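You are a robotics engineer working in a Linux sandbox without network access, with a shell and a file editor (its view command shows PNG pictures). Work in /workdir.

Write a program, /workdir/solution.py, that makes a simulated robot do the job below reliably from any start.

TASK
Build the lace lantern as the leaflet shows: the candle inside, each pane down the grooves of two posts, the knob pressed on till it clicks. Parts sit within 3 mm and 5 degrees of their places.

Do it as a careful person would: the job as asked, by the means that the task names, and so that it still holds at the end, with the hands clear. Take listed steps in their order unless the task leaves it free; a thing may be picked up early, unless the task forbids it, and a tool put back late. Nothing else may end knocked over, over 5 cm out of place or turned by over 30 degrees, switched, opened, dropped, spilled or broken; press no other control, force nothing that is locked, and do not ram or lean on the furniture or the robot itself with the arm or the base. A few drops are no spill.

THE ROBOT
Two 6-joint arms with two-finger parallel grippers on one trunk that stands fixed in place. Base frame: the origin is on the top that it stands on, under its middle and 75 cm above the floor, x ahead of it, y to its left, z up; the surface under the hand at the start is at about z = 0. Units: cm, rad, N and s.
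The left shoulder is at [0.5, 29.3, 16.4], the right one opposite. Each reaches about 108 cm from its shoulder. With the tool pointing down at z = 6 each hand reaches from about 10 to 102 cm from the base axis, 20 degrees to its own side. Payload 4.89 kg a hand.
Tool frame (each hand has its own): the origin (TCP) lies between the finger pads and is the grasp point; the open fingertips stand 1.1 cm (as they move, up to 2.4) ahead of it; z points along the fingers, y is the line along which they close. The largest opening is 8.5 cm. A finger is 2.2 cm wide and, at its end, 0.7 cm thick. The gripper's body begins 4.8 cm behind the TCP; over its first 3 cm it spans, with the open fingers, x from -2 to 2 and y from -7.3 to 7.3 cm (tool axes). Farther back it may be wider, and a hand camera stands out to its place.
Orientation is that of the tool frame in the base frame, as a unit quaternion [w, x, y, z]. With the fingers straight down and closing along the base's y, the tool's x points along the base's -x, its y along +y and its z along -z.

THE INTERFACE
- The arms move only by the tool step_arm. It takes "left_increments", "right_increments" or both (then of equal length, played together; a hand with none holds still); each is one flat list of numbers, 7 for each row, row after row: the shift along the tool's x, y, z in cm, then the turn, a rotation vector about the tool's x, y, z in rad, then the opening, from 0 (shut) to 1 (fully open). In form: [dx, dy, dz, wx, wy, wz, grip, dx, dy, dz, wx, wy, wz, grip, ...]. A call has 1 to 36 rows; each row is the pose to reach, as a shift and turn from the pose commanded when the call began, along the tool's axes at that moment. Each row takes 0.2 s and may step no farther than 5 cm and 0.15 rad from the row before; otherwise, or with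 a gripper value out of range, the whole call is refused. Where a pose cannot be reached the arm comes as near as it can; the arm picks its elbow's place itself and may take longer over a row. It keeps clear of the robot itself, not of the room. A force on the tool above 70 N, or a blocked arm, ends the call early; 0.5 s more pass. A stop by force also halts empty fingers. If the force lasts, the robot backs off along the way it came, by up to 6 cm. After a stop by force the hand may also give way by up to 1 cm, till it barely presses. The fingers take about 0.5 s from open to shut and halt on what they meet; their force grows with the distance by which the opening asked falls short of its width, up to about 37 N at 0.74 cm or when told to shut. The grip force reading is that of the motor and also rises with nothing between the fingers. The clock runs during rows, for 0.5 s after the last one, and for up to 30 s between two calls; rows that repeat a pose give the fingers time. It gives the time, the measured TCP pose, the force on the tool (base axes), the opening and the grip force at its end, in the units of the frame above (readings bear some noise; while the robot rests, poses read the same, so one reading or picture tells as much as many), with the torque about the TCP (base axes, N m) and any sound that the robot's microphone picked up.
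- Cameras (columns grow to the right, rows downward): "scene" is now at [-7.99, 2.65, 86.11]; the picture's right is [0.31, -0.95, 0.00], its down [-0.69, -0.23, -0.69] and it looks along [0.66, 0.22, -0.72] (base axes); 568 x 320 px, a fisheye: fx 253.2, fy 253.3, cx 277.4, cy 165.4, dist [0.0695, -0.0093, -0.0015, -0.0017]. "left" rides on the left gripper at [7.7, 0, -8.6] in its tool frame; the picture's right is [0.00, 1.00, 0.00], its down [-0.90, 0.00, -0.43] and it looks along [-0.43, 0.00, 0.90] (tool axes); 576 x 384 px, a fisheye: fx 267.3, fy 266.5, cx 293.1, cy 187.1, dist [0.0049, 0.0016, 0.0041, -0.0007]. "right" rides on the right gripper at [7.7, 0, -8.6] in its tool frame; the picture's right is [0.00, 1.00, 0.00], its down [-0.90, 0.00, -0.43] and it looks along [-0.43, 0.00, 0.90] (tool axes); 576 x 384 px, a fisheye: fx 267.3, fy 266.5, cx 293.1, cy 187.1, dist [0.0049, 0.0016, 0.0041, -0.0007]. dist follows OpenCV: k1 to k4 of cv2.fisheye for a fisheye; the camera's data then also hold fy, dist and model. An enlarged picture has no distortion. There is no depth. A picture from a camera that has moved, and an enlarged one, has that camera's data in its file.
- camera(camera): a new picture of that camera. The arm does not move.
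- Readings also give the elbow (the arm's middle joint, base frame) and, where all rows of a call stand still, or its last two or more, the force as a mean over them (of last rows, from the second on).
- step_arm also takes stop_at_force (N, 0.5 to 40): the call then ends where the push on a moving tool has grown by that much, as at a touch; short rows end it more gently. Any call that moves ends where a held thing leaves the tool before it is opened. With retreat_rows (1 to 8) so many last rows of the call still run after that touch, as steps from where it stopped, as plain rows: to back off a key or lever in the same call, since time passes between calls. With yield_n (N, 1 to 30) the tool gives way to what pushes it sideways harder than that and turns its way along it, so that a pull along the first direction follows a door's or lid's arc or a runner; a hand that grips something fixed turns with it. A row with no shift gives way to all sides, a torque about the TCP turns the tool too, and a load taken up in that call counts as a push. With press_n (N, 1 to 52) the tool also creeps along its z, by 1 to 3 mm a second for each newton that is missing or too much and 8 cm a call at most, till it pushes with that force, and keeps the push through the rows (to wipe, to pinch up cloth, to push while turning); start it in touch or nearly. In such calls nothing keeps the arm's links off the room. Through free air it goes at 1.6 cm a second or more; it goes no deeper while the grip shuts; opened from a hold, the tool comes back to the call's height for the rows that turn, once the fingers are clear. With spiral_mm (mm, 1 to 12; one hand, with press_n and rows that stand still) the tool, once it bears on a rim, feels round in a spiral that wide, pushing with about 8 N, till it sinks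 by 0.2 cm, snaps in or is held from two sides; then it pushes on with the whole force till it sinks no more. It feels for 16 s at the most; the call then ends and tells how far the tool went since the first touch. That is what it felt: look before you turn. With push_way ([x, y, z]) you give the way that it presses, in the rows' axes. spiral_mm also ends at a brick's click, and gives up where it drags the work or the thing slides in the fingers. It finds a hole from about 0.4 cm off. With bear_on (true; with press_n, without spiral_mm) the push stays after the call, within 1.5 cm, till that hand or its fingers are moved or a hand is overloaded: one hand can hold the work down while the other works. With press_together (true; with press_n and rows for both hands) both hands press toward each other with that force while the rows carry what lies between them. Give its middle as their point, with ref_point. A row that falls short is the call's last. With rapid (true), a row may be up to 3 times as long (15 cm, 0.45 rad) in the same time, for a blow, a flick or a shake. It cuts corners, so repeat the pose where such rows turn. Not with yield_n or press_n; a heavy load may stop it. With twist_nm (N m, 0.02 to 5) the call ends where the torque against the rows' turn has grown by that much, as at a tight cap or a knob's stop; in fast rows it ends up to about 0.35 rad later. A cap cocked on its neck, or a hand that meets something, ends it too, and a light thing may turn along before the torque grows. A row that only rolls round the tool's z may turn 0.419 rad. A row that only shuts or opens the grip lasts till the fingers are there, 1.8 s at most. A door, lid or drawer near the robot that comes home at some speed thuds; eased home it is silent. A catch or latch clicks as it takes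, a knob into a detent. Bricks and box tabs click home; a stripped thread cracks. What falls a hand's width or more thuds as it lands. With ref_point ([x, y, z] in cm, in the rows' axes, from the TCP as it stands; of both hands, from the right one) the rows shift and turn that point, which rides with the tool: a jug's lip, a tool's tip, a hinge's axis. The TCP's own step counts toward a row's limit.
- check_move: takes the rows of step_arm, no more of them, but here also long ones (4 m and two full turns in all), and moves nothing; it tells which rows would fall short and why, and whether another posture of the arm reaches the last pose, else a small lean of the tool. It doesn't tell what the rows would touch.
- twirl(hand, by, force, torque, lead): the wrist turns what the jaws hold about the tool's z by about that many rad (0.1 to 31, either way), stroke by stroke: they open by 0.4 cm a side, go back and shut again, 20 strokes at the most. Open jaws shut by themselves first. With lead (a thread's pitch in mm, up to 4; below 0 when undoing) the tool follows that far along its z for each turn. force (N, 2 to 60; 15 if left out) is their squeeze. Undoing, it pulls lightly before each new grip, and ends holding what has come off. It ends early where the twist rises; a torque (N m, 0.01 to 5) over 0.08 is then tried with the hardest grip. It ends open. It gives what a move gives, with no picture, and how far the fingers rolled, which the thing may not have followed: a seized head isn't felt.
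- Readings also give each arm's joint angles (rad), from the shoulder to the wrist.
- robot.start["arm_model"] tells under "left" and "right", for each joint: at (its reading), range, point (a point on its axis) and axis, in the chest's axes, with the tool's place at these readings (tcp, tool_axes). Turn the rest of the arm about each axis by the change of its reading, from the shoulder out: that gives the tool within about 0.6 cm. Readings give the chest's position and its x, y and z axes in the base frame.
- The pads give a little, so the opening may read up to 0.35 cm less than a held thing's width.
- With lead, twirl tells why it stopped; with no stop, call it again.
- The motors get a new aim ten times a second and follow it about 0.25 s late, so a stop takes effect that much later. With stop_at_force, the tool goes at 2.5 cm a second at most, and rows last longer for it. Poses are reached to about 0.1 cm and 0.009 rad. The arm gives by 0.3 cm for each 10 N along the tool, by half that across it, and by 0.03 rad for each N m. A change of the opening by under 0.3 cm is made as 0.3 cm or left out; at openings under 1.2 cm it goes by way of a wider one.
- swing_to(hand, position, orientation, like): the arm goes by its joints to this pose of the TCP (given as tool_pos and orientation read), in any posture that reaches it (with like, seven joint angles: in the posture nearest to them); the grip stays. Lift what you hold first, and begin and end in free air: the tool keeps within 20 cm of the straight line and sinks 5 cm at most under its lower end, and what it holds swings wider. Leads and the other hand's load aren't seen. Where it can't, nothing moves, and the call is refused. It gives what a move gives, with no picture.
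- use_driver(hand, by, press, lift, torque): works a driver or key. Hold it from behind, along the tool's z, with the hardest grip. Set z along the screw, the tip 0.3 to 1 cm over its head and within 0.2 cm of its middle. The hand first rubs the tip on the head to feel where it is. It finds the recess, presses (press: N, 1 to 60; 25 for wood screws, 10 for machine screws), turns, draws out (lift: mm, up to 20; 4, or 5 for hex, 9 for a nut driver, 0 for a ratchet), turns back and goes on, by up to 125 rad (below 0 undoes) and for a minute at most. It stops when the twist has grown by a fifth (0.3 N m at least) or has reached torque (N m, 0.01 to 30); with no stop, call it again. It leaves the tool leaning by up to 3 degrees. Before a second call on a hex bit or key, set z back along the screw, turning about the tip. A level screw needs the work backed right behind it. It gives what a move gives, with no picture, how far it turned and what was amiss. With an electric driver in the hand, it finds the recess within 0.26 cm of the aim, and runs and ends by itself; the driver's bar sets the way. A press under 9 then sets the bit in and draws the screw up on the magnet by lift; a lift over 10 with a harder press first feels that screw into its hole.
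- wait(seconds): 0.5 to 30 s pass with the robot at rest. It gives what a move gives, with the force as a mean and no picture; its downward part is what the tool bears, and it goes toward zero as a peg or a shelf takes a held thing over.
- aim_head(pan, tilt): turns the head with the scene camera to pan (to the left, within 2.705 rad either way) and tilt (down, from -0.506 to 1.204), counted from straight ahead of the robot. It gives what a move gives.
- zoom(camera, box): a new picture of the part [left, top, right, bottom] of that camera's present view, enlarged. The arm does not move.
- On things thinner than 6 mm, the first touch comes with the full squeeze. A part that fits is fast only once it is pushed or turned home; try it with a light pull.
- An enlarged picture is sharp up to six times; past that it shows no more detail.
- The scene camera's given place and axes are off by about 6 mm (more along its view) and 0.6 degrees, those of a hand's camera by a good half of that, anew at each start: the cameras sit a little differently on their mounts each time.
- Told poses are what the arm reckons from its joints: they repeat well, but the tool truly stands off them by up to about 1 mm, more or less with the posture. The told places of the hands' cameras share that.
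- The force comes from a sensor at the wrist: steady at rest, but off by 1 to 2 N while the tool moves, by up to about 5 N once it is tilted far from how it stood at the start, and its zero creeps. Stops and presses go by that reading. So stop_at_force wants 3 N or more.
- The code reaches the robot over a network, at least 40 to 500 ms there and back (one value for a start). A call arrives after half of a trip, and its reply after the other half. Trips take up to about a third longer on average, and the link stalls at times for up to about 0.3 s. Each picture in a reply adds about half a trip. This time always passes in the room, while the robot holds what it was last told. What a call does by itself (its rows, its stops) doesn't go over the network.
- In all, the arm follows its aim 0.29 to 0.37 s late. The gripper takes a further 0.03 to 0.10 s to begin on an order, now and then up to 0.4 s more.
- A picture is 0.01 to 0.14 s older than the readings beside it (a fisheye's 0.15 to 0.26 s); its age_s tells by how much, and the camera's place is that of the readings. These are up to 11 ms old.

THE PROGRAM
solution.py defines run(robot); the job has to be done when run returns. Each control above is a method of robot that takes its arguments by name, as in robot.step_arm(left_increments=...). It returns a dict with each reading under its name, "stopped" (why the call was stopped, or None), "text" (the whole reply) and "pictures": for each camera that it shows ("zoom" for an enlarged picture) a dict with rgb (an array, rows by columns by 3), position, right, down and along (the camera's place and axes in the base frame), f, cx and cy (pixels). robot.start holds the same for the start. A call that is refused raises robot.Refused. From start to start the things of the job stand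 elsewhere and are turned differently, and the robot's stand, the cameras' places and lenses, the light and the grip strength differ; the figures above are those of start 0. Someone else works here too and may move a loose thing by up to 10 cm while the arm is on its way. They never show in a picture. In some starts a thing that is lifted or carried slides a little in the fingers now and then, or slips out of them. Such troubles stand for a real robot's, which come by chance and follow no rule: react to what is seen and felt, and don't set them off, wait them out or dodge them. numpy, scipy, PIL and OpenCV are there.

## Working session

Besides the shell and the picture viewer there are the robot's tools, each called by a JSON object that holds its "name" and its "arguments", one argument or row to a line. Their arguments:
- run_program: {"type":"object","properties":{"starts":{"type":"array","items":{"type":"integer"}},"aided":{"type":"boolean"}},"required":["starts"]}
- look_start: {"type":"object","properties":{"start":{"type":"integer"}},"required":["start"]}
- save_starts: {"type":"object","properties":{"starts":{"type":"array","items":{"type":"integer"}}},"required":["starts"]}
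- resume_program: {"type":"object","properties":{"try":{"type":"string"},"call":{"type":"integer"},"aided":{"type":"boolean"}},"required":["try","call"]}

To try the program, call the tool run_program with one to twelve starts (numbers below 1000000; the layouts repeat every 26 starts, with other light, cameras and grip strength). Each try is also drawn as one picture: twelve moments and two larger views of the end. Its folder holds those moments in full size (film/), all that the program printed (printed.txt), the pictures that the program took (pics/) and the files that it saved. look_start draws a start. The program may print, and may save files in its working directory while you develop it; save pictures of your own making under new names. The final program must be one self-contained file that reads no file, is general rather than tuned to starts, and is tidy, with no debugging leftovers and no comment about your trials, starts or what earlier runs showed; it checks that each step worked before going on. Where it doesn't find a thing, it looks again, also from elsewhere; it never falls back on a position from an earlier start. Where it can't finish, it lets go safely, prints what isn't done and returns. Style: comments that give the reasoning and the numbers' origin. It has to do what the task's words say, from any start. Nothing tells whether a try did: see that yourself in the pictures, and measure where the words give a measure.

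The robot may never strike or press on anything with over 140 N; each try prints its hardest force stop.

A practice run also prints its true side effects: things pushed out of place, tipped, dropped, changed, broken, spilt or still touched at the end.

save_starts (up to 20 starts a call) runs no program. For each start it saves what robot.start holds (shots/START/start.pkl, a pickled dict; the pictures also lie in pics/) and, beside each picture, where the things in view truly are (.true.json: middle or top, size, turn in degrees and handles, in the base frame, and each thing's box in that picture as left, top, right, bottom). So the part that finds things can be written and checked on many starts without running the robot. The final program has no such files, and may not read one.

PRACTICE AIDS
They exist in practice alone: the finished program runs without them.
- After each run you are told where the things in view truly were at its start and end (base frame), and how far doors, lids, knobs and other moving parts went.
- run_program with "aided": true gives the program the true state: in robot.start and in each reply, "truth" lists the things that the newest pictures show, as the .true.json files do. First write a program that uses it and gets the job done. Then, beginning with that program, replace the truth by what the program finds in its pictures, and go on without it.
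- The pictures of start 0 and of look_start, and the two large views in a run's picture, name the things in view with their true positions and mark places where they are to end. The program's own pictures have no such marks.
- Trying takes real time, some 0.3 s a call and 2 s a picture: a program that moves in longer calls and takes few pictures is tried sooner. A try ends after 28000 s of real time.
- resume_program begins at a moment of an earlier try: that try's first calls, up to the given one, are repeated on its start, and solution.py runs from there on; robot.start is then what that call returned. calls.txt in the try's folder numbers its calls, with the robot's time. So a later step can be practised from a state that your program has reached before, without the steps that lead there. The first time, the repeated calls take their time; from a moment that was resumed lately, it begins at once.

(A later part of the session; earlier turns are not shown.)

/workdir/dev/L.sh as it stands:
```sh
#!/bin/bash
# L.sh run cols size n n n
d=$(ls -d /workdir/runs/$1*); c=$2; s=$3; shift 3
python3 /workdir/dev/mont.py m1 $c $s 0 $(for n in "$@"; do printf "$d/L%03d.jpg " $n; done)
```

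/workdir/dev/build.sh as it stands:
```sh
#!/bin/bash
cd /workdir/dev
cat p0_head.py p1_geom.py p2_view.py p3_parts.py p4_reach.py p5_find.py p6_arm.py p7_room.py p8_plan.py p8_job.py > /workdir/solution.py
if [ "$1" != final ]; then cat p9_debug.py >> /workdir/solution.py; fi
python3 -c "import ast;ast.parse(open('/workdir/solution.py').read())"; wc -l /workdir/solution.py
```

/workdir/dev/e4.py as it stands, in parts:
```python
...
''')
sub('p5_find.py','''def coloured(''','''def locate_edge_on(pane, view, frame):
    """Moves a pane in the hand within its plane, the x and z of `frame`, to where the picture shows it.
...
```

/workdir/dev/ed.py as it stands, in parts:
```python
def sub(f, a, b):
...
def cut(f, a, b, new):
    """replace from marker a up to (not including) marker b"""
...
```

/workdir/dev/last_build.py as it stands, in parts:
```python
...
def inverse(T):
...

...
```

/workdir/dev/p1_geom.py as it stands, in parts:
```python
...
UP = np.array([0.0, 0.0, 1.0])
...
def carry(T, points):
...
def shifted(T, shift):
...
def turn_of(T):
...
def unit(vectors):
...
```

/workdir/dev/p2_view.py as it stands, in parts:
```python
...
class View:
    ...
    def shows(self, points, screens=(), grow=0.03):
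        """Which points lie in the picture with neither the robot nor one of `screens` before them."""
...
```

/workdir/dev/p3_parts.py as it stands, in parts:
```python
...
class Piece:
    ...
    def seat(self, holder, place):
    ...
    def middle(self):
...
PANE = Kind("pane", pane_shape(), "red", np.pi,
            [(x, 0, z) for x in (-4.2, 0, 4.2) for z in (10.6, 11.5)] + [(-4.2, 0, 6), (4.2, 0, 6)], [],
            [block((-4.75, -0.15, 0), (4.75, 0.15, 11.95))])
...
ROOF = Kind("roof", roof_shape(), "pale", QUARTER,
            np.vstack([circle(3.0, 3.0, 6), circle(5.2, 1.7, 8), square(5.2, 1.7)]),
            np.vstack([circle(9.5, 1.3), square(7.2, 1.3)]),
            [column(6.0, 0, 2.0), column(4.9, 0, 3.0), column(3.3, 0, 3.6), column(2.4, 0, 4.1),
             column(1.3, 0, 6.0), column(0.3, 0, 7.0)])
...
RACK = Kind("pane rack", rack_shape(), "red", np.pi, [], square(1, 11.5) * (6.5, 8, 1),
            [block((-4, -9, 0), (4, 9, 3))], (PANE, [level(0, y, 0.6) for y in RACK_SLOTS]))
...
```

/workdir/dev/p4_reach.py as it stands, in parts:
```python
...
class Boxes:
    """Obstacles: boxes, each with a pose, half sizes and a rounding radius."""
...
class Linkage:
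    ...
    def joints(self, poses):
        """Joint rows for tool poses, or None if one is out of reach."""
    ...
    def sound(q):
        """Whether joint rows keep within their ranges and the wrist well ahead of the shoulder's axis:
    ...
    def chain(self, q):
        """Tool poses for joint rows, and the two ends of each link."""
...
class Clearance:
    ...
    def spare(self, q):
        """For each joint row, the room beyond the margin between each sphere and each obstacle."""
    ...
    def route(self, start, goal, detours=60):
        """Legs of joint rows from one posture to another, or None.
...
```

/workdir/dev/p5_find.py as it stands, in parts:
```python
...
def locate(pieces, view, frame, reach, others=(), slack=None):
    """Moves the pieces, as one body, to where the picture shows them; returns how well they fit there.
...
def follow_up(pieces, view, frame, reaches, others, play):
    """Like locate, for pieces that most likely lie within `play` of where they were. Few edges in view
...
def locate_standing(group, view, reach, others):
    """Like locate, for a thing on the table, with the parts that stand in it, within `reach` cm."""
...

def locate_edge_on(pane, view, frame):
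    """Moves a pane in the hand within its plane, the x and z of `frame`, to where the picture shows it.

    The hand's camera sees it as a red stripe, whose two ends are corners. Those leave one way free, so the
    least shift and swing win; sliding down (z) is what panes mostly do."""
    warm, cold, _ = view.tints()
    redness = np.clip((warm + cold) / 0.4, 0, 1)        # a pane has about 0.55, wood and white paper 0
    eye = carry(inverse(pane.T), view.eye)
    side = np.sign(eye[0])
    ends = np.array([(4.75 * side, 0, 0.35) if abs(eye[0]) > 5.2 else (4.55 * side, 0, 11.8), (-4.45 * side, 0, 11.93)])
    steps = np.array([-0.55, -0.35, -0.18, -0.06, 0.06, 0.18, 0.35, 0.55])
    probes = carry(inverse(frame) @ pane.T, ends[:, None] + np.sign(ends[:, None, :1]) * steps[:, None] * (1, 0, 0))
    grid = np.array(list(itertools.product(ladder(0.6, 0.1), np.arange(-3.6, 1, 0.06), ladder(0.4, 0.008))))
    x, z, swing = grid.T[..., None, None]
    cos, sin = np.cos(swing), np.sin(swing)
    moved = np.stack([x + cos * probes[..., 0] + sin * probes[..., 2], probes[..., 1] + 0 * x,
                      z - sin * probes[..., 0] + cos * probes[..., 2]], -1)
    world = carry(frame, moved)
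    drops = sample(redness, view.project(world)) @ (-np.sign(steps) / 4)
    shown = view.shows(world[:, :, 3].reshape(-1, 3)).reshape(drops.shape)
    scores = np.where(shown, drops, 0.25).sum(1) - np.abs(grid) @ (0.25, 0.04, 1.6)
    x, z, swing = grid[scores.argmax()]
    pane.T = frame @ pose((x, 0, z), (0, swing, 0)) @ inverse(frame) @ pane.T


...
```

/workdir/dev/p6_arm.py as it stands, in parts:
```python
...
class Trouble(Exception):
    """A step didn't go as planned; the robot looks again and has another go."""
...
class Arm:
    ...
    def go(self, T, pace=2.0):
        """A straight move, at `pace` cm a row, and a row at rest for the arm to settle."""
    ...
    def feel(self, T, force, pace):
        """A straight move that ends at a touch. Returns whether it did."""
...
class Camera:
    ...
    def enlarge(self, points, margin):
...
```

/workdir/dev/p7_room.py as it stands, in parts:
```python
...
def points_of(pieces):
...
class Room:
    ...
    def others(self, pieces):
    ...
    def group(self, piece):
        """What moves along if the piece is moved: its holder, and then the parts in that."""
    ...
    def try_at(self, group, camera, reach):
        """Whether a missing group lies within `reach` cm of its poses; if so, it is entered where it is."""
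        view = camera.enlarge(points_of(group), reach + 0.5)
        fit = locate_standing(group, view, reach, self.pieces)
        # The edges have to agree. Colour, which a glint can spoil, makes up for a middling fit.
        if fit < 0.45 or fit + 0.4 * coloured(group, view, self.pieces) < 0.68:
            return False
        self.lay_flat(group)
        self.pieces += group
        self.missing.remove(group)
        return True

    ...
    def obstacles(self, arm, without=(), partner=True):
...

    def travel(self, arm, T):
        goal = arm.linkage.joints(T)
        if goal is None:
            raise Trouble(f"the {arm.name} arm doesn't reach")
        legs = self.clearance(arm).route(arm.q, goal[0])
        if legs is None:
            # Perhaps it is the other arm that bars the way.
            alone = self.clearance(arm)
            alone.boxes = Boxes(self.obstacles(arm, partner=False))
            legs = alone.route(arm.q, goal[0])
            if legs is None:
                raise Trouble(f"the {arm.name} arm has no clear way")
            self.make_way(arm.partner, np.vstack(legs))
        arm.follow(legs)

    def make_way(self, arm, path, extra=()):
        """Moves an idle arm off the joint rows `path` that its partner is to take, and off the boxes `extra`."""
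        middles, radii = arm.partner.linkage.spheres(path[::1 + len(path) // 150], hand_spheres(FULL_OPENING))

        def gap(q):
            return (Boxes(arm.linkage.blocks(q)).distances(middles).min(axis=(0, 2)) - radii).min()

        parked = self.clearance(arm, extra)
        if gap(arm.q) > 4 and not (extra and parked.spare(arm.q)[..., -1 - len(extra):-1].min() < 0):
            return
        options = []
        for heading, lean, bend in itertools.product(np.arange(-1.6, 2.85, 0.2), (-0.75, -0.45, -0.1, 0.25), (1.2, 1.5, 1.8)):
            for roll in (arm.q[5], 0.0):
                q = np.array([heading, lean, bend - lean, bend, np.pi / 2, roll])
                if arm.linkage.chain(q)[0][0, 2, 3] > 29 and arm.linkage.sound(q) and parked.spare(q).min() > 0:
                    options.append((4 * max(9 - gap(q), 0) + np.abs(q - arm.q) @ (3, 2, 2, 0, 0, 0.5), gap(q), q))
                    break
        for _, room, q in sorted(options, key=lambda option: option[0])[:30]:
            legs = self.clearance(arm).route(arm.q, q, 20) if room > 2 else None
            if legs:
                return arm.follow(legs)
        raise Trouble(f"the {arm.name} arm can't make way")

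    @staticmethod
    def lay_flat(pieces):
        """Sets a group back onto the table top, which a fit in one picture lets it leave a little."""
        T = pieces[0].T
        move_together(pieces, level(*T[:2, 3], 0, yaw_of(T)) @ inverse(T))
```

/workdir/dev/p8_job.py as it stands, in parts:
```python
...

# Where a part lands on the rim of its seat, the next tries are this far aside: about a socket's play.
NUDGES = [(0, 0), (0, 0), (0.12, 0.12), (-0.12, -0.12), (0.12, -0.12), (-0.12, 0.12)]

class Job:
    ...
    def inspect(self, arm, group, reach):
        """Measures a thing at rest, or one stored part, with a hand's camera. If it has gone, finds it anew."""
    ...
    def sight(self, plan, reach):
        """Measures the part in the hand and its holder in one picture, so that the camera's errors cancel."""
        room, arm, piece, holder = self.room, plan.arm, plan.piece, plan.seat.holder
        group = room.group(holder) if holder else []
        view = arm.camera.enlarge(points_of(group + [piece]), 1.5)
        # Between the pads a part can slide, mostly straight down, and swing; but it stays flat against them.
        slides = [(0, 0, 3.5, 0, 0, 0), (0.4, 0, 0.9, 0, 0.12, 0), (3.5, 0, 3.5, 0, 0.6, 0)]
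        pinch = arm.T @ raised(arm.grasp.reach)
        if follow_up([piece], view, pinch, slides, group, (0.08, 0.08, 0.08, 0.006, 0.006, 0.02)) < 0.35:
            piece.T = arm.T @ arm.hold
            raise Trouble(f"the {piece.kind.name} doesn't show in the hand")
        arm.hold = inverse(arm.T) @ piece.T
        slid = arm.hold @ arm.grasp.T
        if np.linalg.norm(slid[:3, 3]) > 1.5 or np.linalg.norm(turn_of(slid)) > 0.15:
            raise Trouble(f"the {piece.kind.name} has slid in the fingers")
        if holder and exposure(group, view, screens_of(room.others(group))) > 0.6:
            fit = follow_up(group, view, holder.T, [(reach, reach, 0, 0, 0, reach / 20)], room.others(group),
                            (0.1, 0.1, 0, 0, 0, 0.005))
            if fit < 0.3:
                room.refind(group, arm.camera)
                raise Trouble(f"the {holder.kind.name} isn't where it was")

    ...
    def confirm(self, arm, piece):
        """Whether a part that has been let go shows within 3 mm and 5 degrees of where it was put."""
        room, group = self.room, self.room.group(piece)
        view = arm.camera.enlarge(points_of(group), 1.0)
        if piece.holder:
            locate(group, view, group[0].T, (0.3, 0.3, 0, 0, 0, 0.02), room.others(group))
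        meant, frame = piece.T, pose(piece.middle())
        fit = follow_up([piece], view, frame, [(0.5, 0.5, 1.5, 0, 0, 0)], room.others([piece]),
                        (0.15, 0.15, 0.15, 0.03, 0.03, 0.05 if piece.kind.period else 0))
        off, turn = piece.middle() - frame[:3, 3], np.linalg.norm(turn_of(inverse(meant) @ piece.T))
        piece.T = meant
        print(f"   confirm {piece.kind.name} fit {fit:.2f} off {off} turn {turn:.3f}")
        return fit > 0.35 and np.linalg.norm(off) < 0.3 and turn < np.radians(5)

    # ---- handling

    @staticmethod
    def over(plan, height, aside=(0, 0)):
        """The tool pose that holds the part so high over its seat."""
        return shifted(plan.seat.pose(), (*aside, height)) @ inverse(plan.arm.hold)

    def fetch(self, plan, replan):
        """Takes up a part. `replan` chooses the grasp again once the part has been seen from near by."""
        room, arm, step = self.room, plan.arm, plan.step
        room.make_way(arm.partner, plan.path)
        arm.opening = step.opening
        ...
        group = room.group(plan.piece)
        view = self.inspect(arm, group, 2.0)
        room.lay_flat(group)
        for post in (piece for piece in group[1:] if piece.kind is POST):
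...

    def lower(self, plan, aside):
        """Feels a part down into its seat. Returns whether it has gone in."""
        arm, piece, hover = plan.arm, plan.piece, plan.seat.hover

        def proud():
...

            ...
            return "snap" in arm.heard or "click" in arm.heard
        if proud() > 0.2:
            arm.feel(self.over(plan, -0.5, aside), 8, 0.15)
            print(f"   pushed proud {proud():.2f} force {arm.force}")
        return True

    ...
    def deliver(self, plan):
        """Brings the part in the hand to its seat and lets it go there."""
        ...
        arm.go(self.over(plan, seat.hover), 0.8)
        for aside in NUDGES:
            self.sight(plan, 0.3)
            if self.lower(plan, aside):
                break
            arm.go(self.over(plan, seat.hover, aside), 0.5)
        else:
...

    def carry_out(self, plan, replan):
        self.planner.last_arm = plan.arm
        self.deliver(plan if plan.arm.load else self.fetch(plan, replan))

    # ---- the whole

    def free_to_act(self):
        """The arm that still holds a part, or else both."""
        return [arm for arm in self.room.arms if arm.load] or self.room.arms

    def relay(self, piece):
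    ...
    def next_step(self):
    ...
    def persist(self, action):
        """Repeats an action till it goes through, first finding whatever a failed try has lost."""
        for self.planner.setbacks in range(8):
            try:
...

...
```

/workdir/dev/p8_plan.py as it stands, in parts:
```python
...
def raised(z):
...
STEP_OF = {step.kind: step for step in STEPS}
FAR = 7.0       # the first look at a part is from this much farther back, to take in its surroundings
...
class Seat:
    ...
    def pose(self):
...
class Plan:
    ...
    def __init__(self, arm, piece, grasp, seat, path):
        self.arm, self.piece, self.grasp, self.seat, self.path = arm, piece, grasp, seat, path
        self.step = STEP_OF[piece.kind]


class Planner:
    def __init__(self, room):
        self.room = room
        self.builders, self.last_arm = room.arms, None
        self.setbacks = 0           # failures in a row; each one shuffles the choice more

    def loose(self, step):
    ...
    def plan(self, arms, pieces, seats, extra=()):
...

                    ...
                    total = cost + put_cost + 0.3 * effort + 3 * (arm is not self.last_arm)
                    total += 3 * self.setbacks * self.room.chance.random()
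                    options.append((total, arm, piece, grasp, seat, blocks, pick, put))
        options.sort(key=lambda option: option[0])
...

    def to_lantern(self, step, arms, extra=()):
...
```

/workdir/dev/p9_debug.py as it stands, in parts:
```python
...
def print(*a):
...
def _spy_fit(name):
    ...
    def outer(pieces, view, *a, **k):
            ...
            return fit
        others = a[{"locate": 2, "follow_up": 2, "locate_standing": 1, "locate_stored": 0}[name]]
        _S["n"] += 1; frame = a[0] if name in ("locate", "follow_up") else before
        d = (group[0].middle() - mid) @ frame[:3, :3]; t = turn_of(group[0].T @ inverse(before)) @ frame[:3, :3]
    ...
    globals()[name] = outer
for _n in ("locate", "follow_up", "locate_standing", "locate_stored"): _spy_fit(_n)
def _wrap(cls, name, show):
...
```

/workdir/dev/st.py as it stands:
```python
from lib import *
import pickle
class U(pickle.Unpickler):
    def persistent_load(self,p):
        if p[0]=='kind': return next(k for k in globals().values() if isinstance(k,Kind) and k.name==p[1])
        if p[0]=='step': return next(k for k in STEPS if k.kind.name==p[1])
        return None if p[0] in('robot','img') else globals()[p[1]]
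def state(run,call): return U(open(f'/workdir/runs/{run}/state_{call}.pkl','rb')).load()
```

```bash
cd /workdir/runs; grep mount 022_start18/log.txt 022_start6/log.txt; grep -h "low_up.*postx1" 022_start18/log.txt | cut -c1-150| head -12;  grep -h -E "low_up.*postx1|touched post" 022_start6/log.txt | cut -c1-150| head -24; /workdir/dev/L.sh 022_start18 3 560 58 60 66
```

```text
022_start18/log.txt:   0.0 c3 mount left [-0.23  0.49 -0.05] [0.44 4.03 1.6 ] trust 0.82
022_start18/log.txt:   0.0 c6 mount right [ 0.03  0.01 -0.43] [-2.93  8.18  2.15] trust 0.86
022_start6/log.txt:   0.0 c3 mount left [-0.25  0.51  0.11] [-3.08  5.19 -5.66] trust 0.81
022_start6/log.txt:   0.0 c6 mount right [-0.03 -0.01  0.18] [ 5.28 -3.08 -2.21] trust 0.80
 105.0 c88   low_up#34 p35 postx1 fit 0.68 col 0.80 d [0.07 0.03 0.07] [5. 0. 3.] -> [20.09 -3.58 6.03 yaw -155.2 tilt 0.3]
 107.1 c90   low_up#36 p36 postx1 fit 0.68 col 0.80 d [ 0.04 -0.01  0.02] [1. 3. 1.] -> [20.27 -3.54 3.14 yaw -154.8 tilt 0.1]
 115.3 c95   low_up#39 p37 postx1 fit 0.68 col 0.80 d [-0.02 -0.01  0.13] [-0. -2.  8.] -> [20.35 -3.56 0.83 yaw -154.5 tilt 0.1]
 133.4 c108   low_up#42 p40 postx1 fit 0.64 col 0.80 d [0.03 0.04 0.07] [ 5.  6. -2.] -> [15.18 -17.31 6.13 yaw 24.9 tilt 0.4]
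 135.6 c110   low_up#44 p41 postx1 fit 0.65 col 0.80 d [-0.01  0.   -0.  ] [-0.  4.  1.] -> [15.25 -17.40 3.17 yaw 24.9 tilt 0.4]
 143.8 c115   low_up#47 p42 postx1 fit 0.65 col 0.80 d [-0.02 -0.01  0.07] [-0. -0. -2.] -> [15.26 -17.37 0.77 yaw 24.9 tilt 0.0]
 162.9 c130   low_up#50 p45 postx1 fit 0.36 col 0.80 d [-0.03 -0.03  0.02] [ 3.  2. -3.] -> [24.59 -12.97 6.25 yaw 115.0 tilt 0.1]
 165.1 c132   low_up#52 p46 postx1 fit 0.41 col 0.80 d [ 0.01 -0.08  0.01] [3. 3. 6.] -> [24.52 -12.77 3.20 yaw 114.8 tilt 0.2]
 173.4 c137   low_up#55 p47 postx1 fit 0.66 col 0.80 d [0.   0.   0.07] [ 1.  2. -2.] -> [24.54 -12.81 0.77 yaw 115.0 tilt 0.1]
 188.3 c150   low_up#58 p50 postx1 fit 0.66 col 0.80 d [-0.27 -0.19  0.13] [ -1. -16.  -8.] -> [10.29 -7.83 6.10 yaw -64.6 tilt 0.9]
 190.6 c152   low_up#60 p51 postx1 fit 0.66 col 0.40 d [ 0.02 -0.04  0.01] [-0. -0.  0.] -> [10.71 -7.82 3.23 yaw -65.2 tilt 0.3]
 195.4 c156   low_up#62 p52 postx1 fit 0.64 col 0.28 d [ 0.01  0.   -0.01] [ 1.  2. -0.] -> [10.80 -7.67 3.21 yaw -65.1 tilt 0.3]
 161.0 c129   low_up#47 p48 postx1 fit 0.62 col 0.80 d [0.07 0.01 0.09] [-0. -0. 10.] -> [22.54 -14.08 6.05 yaw 176.9 tilt 0.4]
 163.2 c131   low_up#49 p49 postx1 fit 0.63 col 0.80 d [ 0.03 -0.01 -0.02] [ 5.  2. -4.] -> [22.48 -14.05 3.17 yaw 177.7 tilt 0.2]
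 166.9 c133    touched post proud 1.29 aside (0, 0) force [ 0.5  0.1 -0.7]
 168.4 c135   low_up#51 p50 postx1 fit 0.66 col 0.80 d [ 0.06  0.02 -0.01] [0. 5. 2.] -> [22.41 -14.06 3.18 yaw 177.6 tilt 0.5]
 172.1 c137    touched post proud 1.33 aside (0, 0) force [-0.2 -0.2 -0.6]
 173.5 c139   low_up#53 p51 postx1 fit 0.66 col 0.80 d [ 0.01 -0.02 -0.01] [1. 3. 0.] -> [22.41 -14.03 3.18 yaw 177.6 tilt 0.4]
 176.8 c141    touched post proud 1.63 aside (0.12, 0.12) force [ 0.5 -0.2  0.7]
 178.1 c143   low_up#55 p52 postx1 fit 0.64 col 0.80 d [-0.   -0.02 -0.  ] [ 0.  0. -3.] -> [22.73 -13.89 3.20 yaw 177.6 tilt 0.1]
 181.7 c145    touched post proud 1.30 aside (-0.12, -0.12) force [-0.2  0.  -0.7]
 183.2 c147   low_up#57 p53 postx1 fit 0.65 col 0.80 d [-0.02  0.03 -0.02] [-1.  1.  0.] -> [22.41 -14.07 3.25 yaw 177.6 tilt 0.2]
 186.8 c149    touched post proud 1.33 aside (0.12, -0.12) force [ 0.5 -0.2 -0.4]
 188.3 c151   low_up#59 p54 postx1 fit 0.63 col 0.80 d [-0.02  0.01 -0.03] [-0.  4. -1.] -> [22.71 -14.08 3.24 yaw 177.1 tilt 0.2]
 193.2 c153    touched post proud 0.10 aside (-0.12, 0.12) force [ 0.7 -0.9  1.2]
 196.5 c156   low_up#62 p55 postx1 fit 0.67 col 0.80 d [-0.03  0.01  0.17] [ 0. -4.  8.] -> [22.53 -14.05 0.87 yaw 178.0 tilt 0.2]
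 215.2 c169   low_up#65 p58 postx1 fit 0.61 col 0.80 d [0.06 0.06 0.12] [ 1.  3. -3.] -> [11.61 -23.92 6.09 yaw -2.1 tilt 0.4]
 217.4 c171   low_up#67 p59 postx1 fit 0.63 col 0.80 d [ 0.02 -0.03 -0.  ] [1. 2. 1.] -> [11.67 -24.02 3.19 yaw -2.6 tilt 0.2]
 222.5 c173    touched post proud 0.02 aside (0, 0) force [0.2 0.2 0.8]
 225.9 c176   low_up#70 p60 postx1 fit 0.64 col 0.80 d [-0.01 -0.01  0.08] [-0. -2. -3.] -> [11.72 -24.00 0.78 yaw -2.5 tilt 0.1]
 240.8 c189   low_up#73 p63 postx1 fit 0.61 col 0.80 d [ 0.02 -0.01  0.93] [ 5. 18.  2.] -> [12.00 -13.58 5.26 yaw -92.2 tilt 0.9]
 242.9 c191   low_up#75 p64 postx1 fit 0.64 col 0.80 d [ 0.01 -0.01 -0.  ] [-1.  2. -5.] -> [12.06 -13.58 3.20 yaw -91.9 tilt 0.1]
 247.9 c193    touched post proud 0.06 aside (0, 0) force [ 0.  -0.2  1.2]
 251.2 c196   low_up#78 p65 postx1 fit 0.63 col 0.80 d [0.01 0.   0.1 ] [ 0. -3. -3.] -> [12.20 -13.55 0.80 yaw -92.6 tilt 0.2]
 272.7 c211   low_up#81 p68 postx1 fit 0.69 col 0.80 d [-0.14 -0.21  0.14] [ 2. 12. -3.] -> [22.13 -24.19 6.03 yaw 87.8 tilt 0.8]
 275.0 c213   low_up#83 p69 postx1 fit 0.66 col 0.80 d [ 0.04  0.02 -0.02] [1. 3. 3.] -> [22.13 -24.17 3.21 yaw 87.6 tilt 0.5]
```

View /workdir/pics/m1.png

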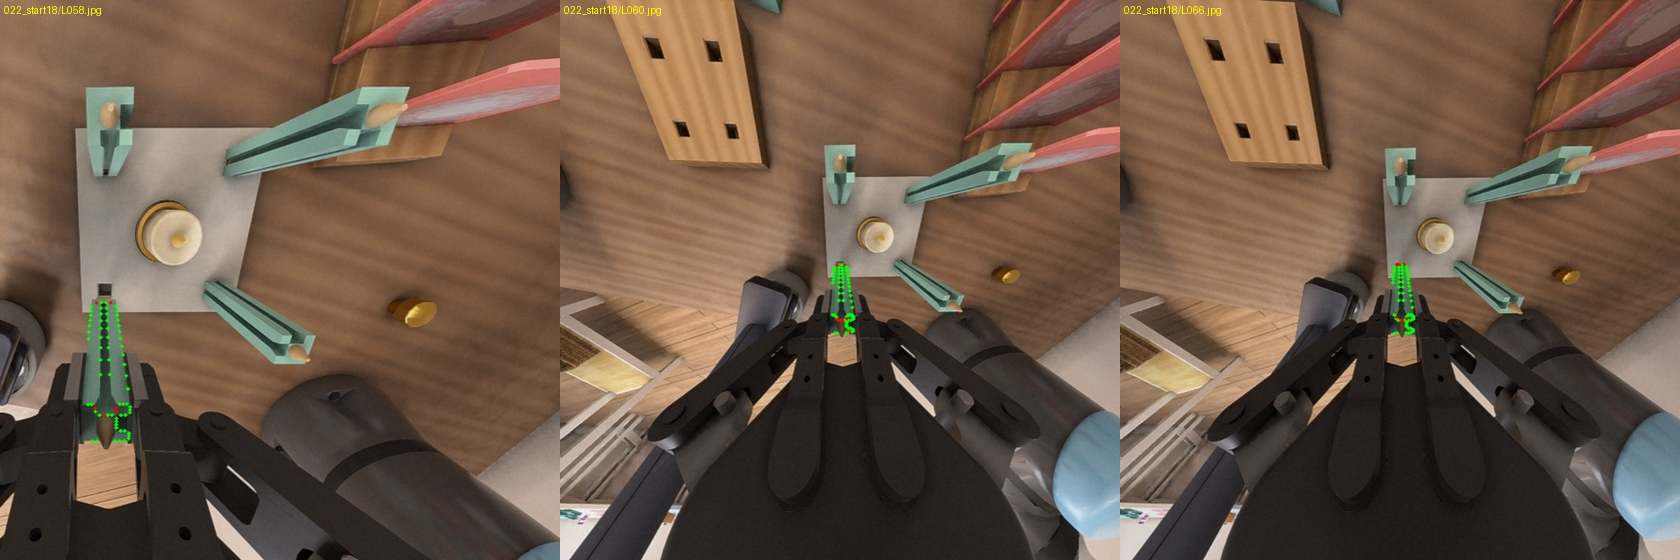

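```bash
cd /workdir/dev; mkdir -p old2; cp p*.py old2/; python3 - <<'E'
from ed import *
# ---- in-hand measure
sub('p5_find.py','''def locate_edge_on(pane, view, frame):''','''def locate_held(part, view, pinch, others):
    """Measures a part in the hand. It can slide between the pads, mostly straight down, and swing about
    their closing line, the y of `pinch`; but it stays flat against them."""
    frame = pinch.copy()
    frame[:3, 0] = unit(np.cross(pinch[:3, 1], UP))
    frame[:3, 2] = np.cross(frame[:3, 0], frame[:3, 1])
    reaches = [(0, 0, 3.5, 0, 0, 0), (0.4, 0, 0.9, 0, 0.12, 0)]
    if part.kind is PANE:
        locate_edge_on(part, view, frame)
        reaches = []
    elif part.kind is ROOF:
        reaches.append((0, 0, 0.9, 0, 0, 0.35))         # it can also spin on its round collar
    return follow_up([part], view, frame, reaches, others, (0.08, 0.05, 0.08, 0.006, 0.006, 0.02))


def locate_edge_on(pane, view, frame):''')

cut('p8_job.py','''        # Between the pads a part can slide''','''        if holder and exposure''','''        if locate_held(piece, view, arm.T @ raised(arm.grasp.reach), group) < 0.3:
            piece.T = arm.T @ arm.hold
            raise Trouble(f"the {piece.kind.name} doesn't show in the hand")
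        arm.hold = inverse(arm.T) @ piece.T
        # Sunk in the fingers, it only leaves the hand higher up; turned or moved aside, it needs a new plan.
        slid = inverse(arm.grasp.T) @ inverse(arm.hold)
        if np.linalg.norm(carry(inverse(arm.hold), (0, 0, 0))[:2] - arm.grasp.T[:2, 3]) > 1 or np.linalg.norm(turn_of(slid)) > 0.15:
            raise Trouble(f"the {piece.kind.name} has turned in the fingers")
''')
sub('p8_job.py','''        slid = inverse(arm.grasp.T) @ inverse(arm.hold)
        if np.linalg.norm(carry(inverse(arm.hold), (0, 0, 0))[:2] - arm.grasp.T[:2, 3]) > 1 or np.linalg.norm(turn_of(slid)) > 0.15:
''','''        aside = (inverse(arm.hold) - arm.grasp.T)[:2, 3]
        if np.linalg.norm(aside) > 1 or np.linalg.norm(turn_of(arm.hold @ arm.grasp.T)) > 0.15:
''')
cut('p8_job.py','''        meant, frame = piece.T, pose(piece.middle())''','''        off, turn''','''        meant, frame = piece.T, pose(piece.middle())
        play = (0.15, 0.15, 0.15, 0.03, 0.03, 0.05 if piece.kind.period else 0)
        fit = locate([piece], view, frame, np.zeros(6), room.others([piece]), play)
''')
sub('p8_job.py','''# Where a part lands on the rim of its seat, the next tries are this far aside: about a socket's play.
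NUDGES = [(0, 0), (0, 0), (0.12, 0.12), (-0.12, -0.12), (0.12, -0.12), (-0.12, 0.12)]''',
'''# Where a part lands on the rim of its seat, the next tries are this far aside: a socket takes it from 0.15 cm off.
NUDGES = [(0, 0), (0, 0), (0.13, 0.13), (-0.13, -0.13), (0.13, -0.13), (-0.13, 0.13),
          (0.3, 0), (-0.3, 0), (0, 0.3), (0, -0.3)]''')
sub('p8_job.py','''        return shifted(plan.seat.pose(), (*aside, height)) @ inverse(plan.arm.hold)''',
'''        return plan.seat.pose() @ pose((*aside, height)) @ inverse(plan.arm.hold)''')
sub('p8_job.py','''    def lower(self, plan, aside):
        """Feels a part down into its seat. Returns whether it has gone in."""''','''    def lower(self, plan, aside, allowance):
        """Feels a part down into its seat. Returns whether it has gone home, to within `allowance`."""''')
sub('p8_job.py','''        if proud() > 0.2:
            arm.feel(self.over(plan, -0.5, aside), 8, 0.15)
            print(f"   pushed proud {proud():.2f} force {arm.force}")
        return True''','''        if proud() > 0.2:
            arm.feel(self.over(plan, -0.5, aside), 8, 0.15)
            print(f"   pushed proud {proud():.2f} force {arm.force}")
        return proud() < allowance''')
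sub('p8_job.py','''        for aside in NUDGES:
            self.sight(plan, 0.3)
            if self.lower(plan, aside):
                break
            arm.go(self.over(plan, seat.hover, aside), 0.5)''','''        for attempt, aside in enumerate(NUDGES):
            self.sight(plan, 0.3)
            # A part that stops a little high may have sunk in the fingers on its way, which the next look shows.
            # If it does so again, its height is measured wrongly, and the look after letting go has to tell.
            if self.lower(plan, aside, 0.45 if attempt else 0.25):
                break
            arm.go(self.over(plan, seat.hover, aside), 0.5)''')
# ---- failed plans
sub('p8_plan.py','''        self.setbacks = 0           # failures in a row; each one shuffles the choice more
''','''        self.failed = []            # the plans that have failed since the last success
''')
sub('p8_plan.py','''                    total += 3 * self.setbacks * self.room.chance.random()
''','''                    total += sum(plan.likeness(arm, piece, grasp, seat) for plan in self.failed)
''')
sub('p8_plan.py','''        self.step = STEP_OF[piece.kind]

''','''        self.step = STEP_OF[piece.kind]

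    def likeness(self, arm, piece, grasp, seat):
        """What it costs to try again with this much in common, if this plan has failed."""
        return (arm is self.arm) * (3 + 2 * (piece is self.piece) + 3 * np.allclose(grasp.T, self.grasp.T) +
                                    3 * np.allclose(seat.place, self.seat.place))

''')
sub('p8_job.py','''        self.planner.last_arm = plan.arm
        self.deliver(plan if plan.arm.load else self.fetch(plan, replan))
''','''        self.planner.last_arm = plan.arm
        try:
            plan = plan if plan.arm.load else self.fetch(plan, replan)
            self.deliver(plan)
        except Trouble:
            self.planner.failed.append(plan)
            raise
        self.planner.failed = []
''')
sub('p8_job.py','for self.planner.setbacks in range(8):','for _ in range(8):')
sub('p8_job.py','''        view = self.inspect(arm, group, 2.0)''','''        # A row of panes also fits fairly well one slot farther on, so the search spans that.
        view = self.inspect(arm, group, 5.0 if group[0].kind is RACK else 2.0)''')
# ---- try_at
sub('p7_room.py','''        view = camera.enlarge(points_of(group), reach + 0.5)
        fit = locate_standing(group, view, reach, self.pieces)
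        # The edges''','''        for _ in range(2):
            hunch, view = group[0].T, camera.enlarge(points_of(group), reach + 0.5)
            fit = locate_standing(group, view, reach, self.pieces)
            # At the rim of the search, a better fit may lie just beyond it.
            if fit < 0.35 or np.linalg.norm((group[0].T - hunch)[:3, 3]) < 0.7 * reach:
                break
            self.lay_flat(group)
        # The edges''')
# ---- making way
cut('p7_room.py','''    def travel(self, arm, T):''','''        middles, radii = arm.partner''','''    def route(self, arm, goal, insist):
        """An arm's way to a posture, or None. If it may `insist`, the other arm is first moved off that way."""
        clearance = self.clearance(arm)
        legs = clearance.route(arm.q, goal, 20 + 40 * insist)
        if legs is None and insist:
            clearance.boxes = Boxes(self.obstacles(arm, partner=False))
            legs = clearance.route(arm.q, goal)
            if legs:
                self.make_way(arm.partner, np.vstack(legs), insist=False)
        return legs

    def travel(self, arm, T):
        goal = arm.linkage.joints(T)
        legs = None if goal is None else self.route(arm, goal[0], True)
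        if legs is None:
            raise Trouble(f"the {arm.name} arm has no clear way")
        arm.follow(legs)

    def make_way(self, arm, path, extra=(), insist=True):
        """Moves an idle arm off the joint rows `path` that its partner is to take, and off the boxes `extra`."""
''')
cut('p7_room.py','''        parked = self.clearance(arm, extra)''','''    @staticmethod
    def lay_flat''','''        parked = self.clearance(arm, extra)
        if gap(arm.q) > 4 and not (extra and parked.spare(arm.q)[..., -1 - len(extra):-1].min() < 0):
            return
        parked.boxes, options = Boxes(self.obstacles(arm, partner=False) + list(extra)), []
        for heading, lean, bend in itertools.product(np.arange(-1.6, 2.85, 0.2), (-0.75, -0.45, -0.1, 0.25),
                                                     (1.2, 1.5, 1.8)):
            for roll in (arm.q[5], 0.0):
                q = np.array([heading, lean, bend - lean, bend, np.pi / 2, roll])
                if arm.linkage.chain(q)[0][0, 2, 3] > 29 and arm.linkage.sound(q) and parked.spare(q).min() > 0:
                    if gap(q) > 2:
                        options.append((4 * max(9 - gap(q), 0) + np.abs(q - arm.q) @ (3, 2, 2, 0, 0, 0.5), q))
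                    break
        postures, now = [q for _, q in sorted(options, key=lambda option: option[0])], self.clearance(arm)
        # Where the arms bar each other's ways, the other one has to step aside first.
        tries = [(q, False) for q in postures if now.spare(q).min() > 0][:30] + [(q, True) for q in postures[:6] * insist]
        for q, firmly in tries:
            with contextlib.suppress(Trouble):
                legs = self.route(arm, q, firmly)
                if legs:
                    return arm.follow(legs)
        raise Trouble(f"the {arm.name} arm can't make way")

''')
sub('p9_debug.py','''for _n in ("locate", "follow_up", "locate_standing", "locate_stored"): _spy_fit(_n)''','''for _n in ("locate", "follow_up", "locate_standing", "locate_stored", "locate_held"): _spy_fit(_n)''')
sub('p9_debug.py','''"locate_stored": 0}[name]]''','''"locate_stored": 0, "locate_held": 1}[name]]''')
sub('p9_debug.py','''name in ("locate", "follow_up") else''','''name in ("locate", "follow_up", "locate_held") else''')
E
grep -n "STATE post" ../runs/022_start21/log.txt | sed -n 4p; cat > t_way.py <<'E'
from st import *
job=state('022_start21',149); room=job.room; job.planner.failed=[]
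def follow(self,legs):
    print(self.name,'moves to',legs[-1][-1].round(2)); self.q=legs[-1][-1]; self.T=self.linkage.chain(self.q)[0][0]
Arm.follow=follow
print([a.q for a in room.arms])
plan=job.planner.to_lantern(job.next_step(),room.arms); arm=plan.arm
t=time.time(); room.make_way(arm.partner,plan.path); print(time.time()-t)
room.travel(arm, plan.piece.T @ plan.grasp.T @ raised(-plan.grasp.back - FAR)); print(time.time()-t)
E
python3 t_way.py
```

```text
110: 218.8 c149 STATE post
[array([1.176, 0.195, 1.728, 1.923, 1.574, 1.998]), array([ 0.396, -0.099,  1.6  ,  1.501,  1.566,  0.757])]
left moves to [ 1.6  -0.75  1.95  1.2   1.57  2.  ]
2.1597354412078857
right moves to [ 1.17  0.28  1.46  1.74  1.57 -0.34]
2.163963794708252
```

```bash
cd /workdir/dev; ./build.sh
```

```text
2107 /workdir/solution.py
```

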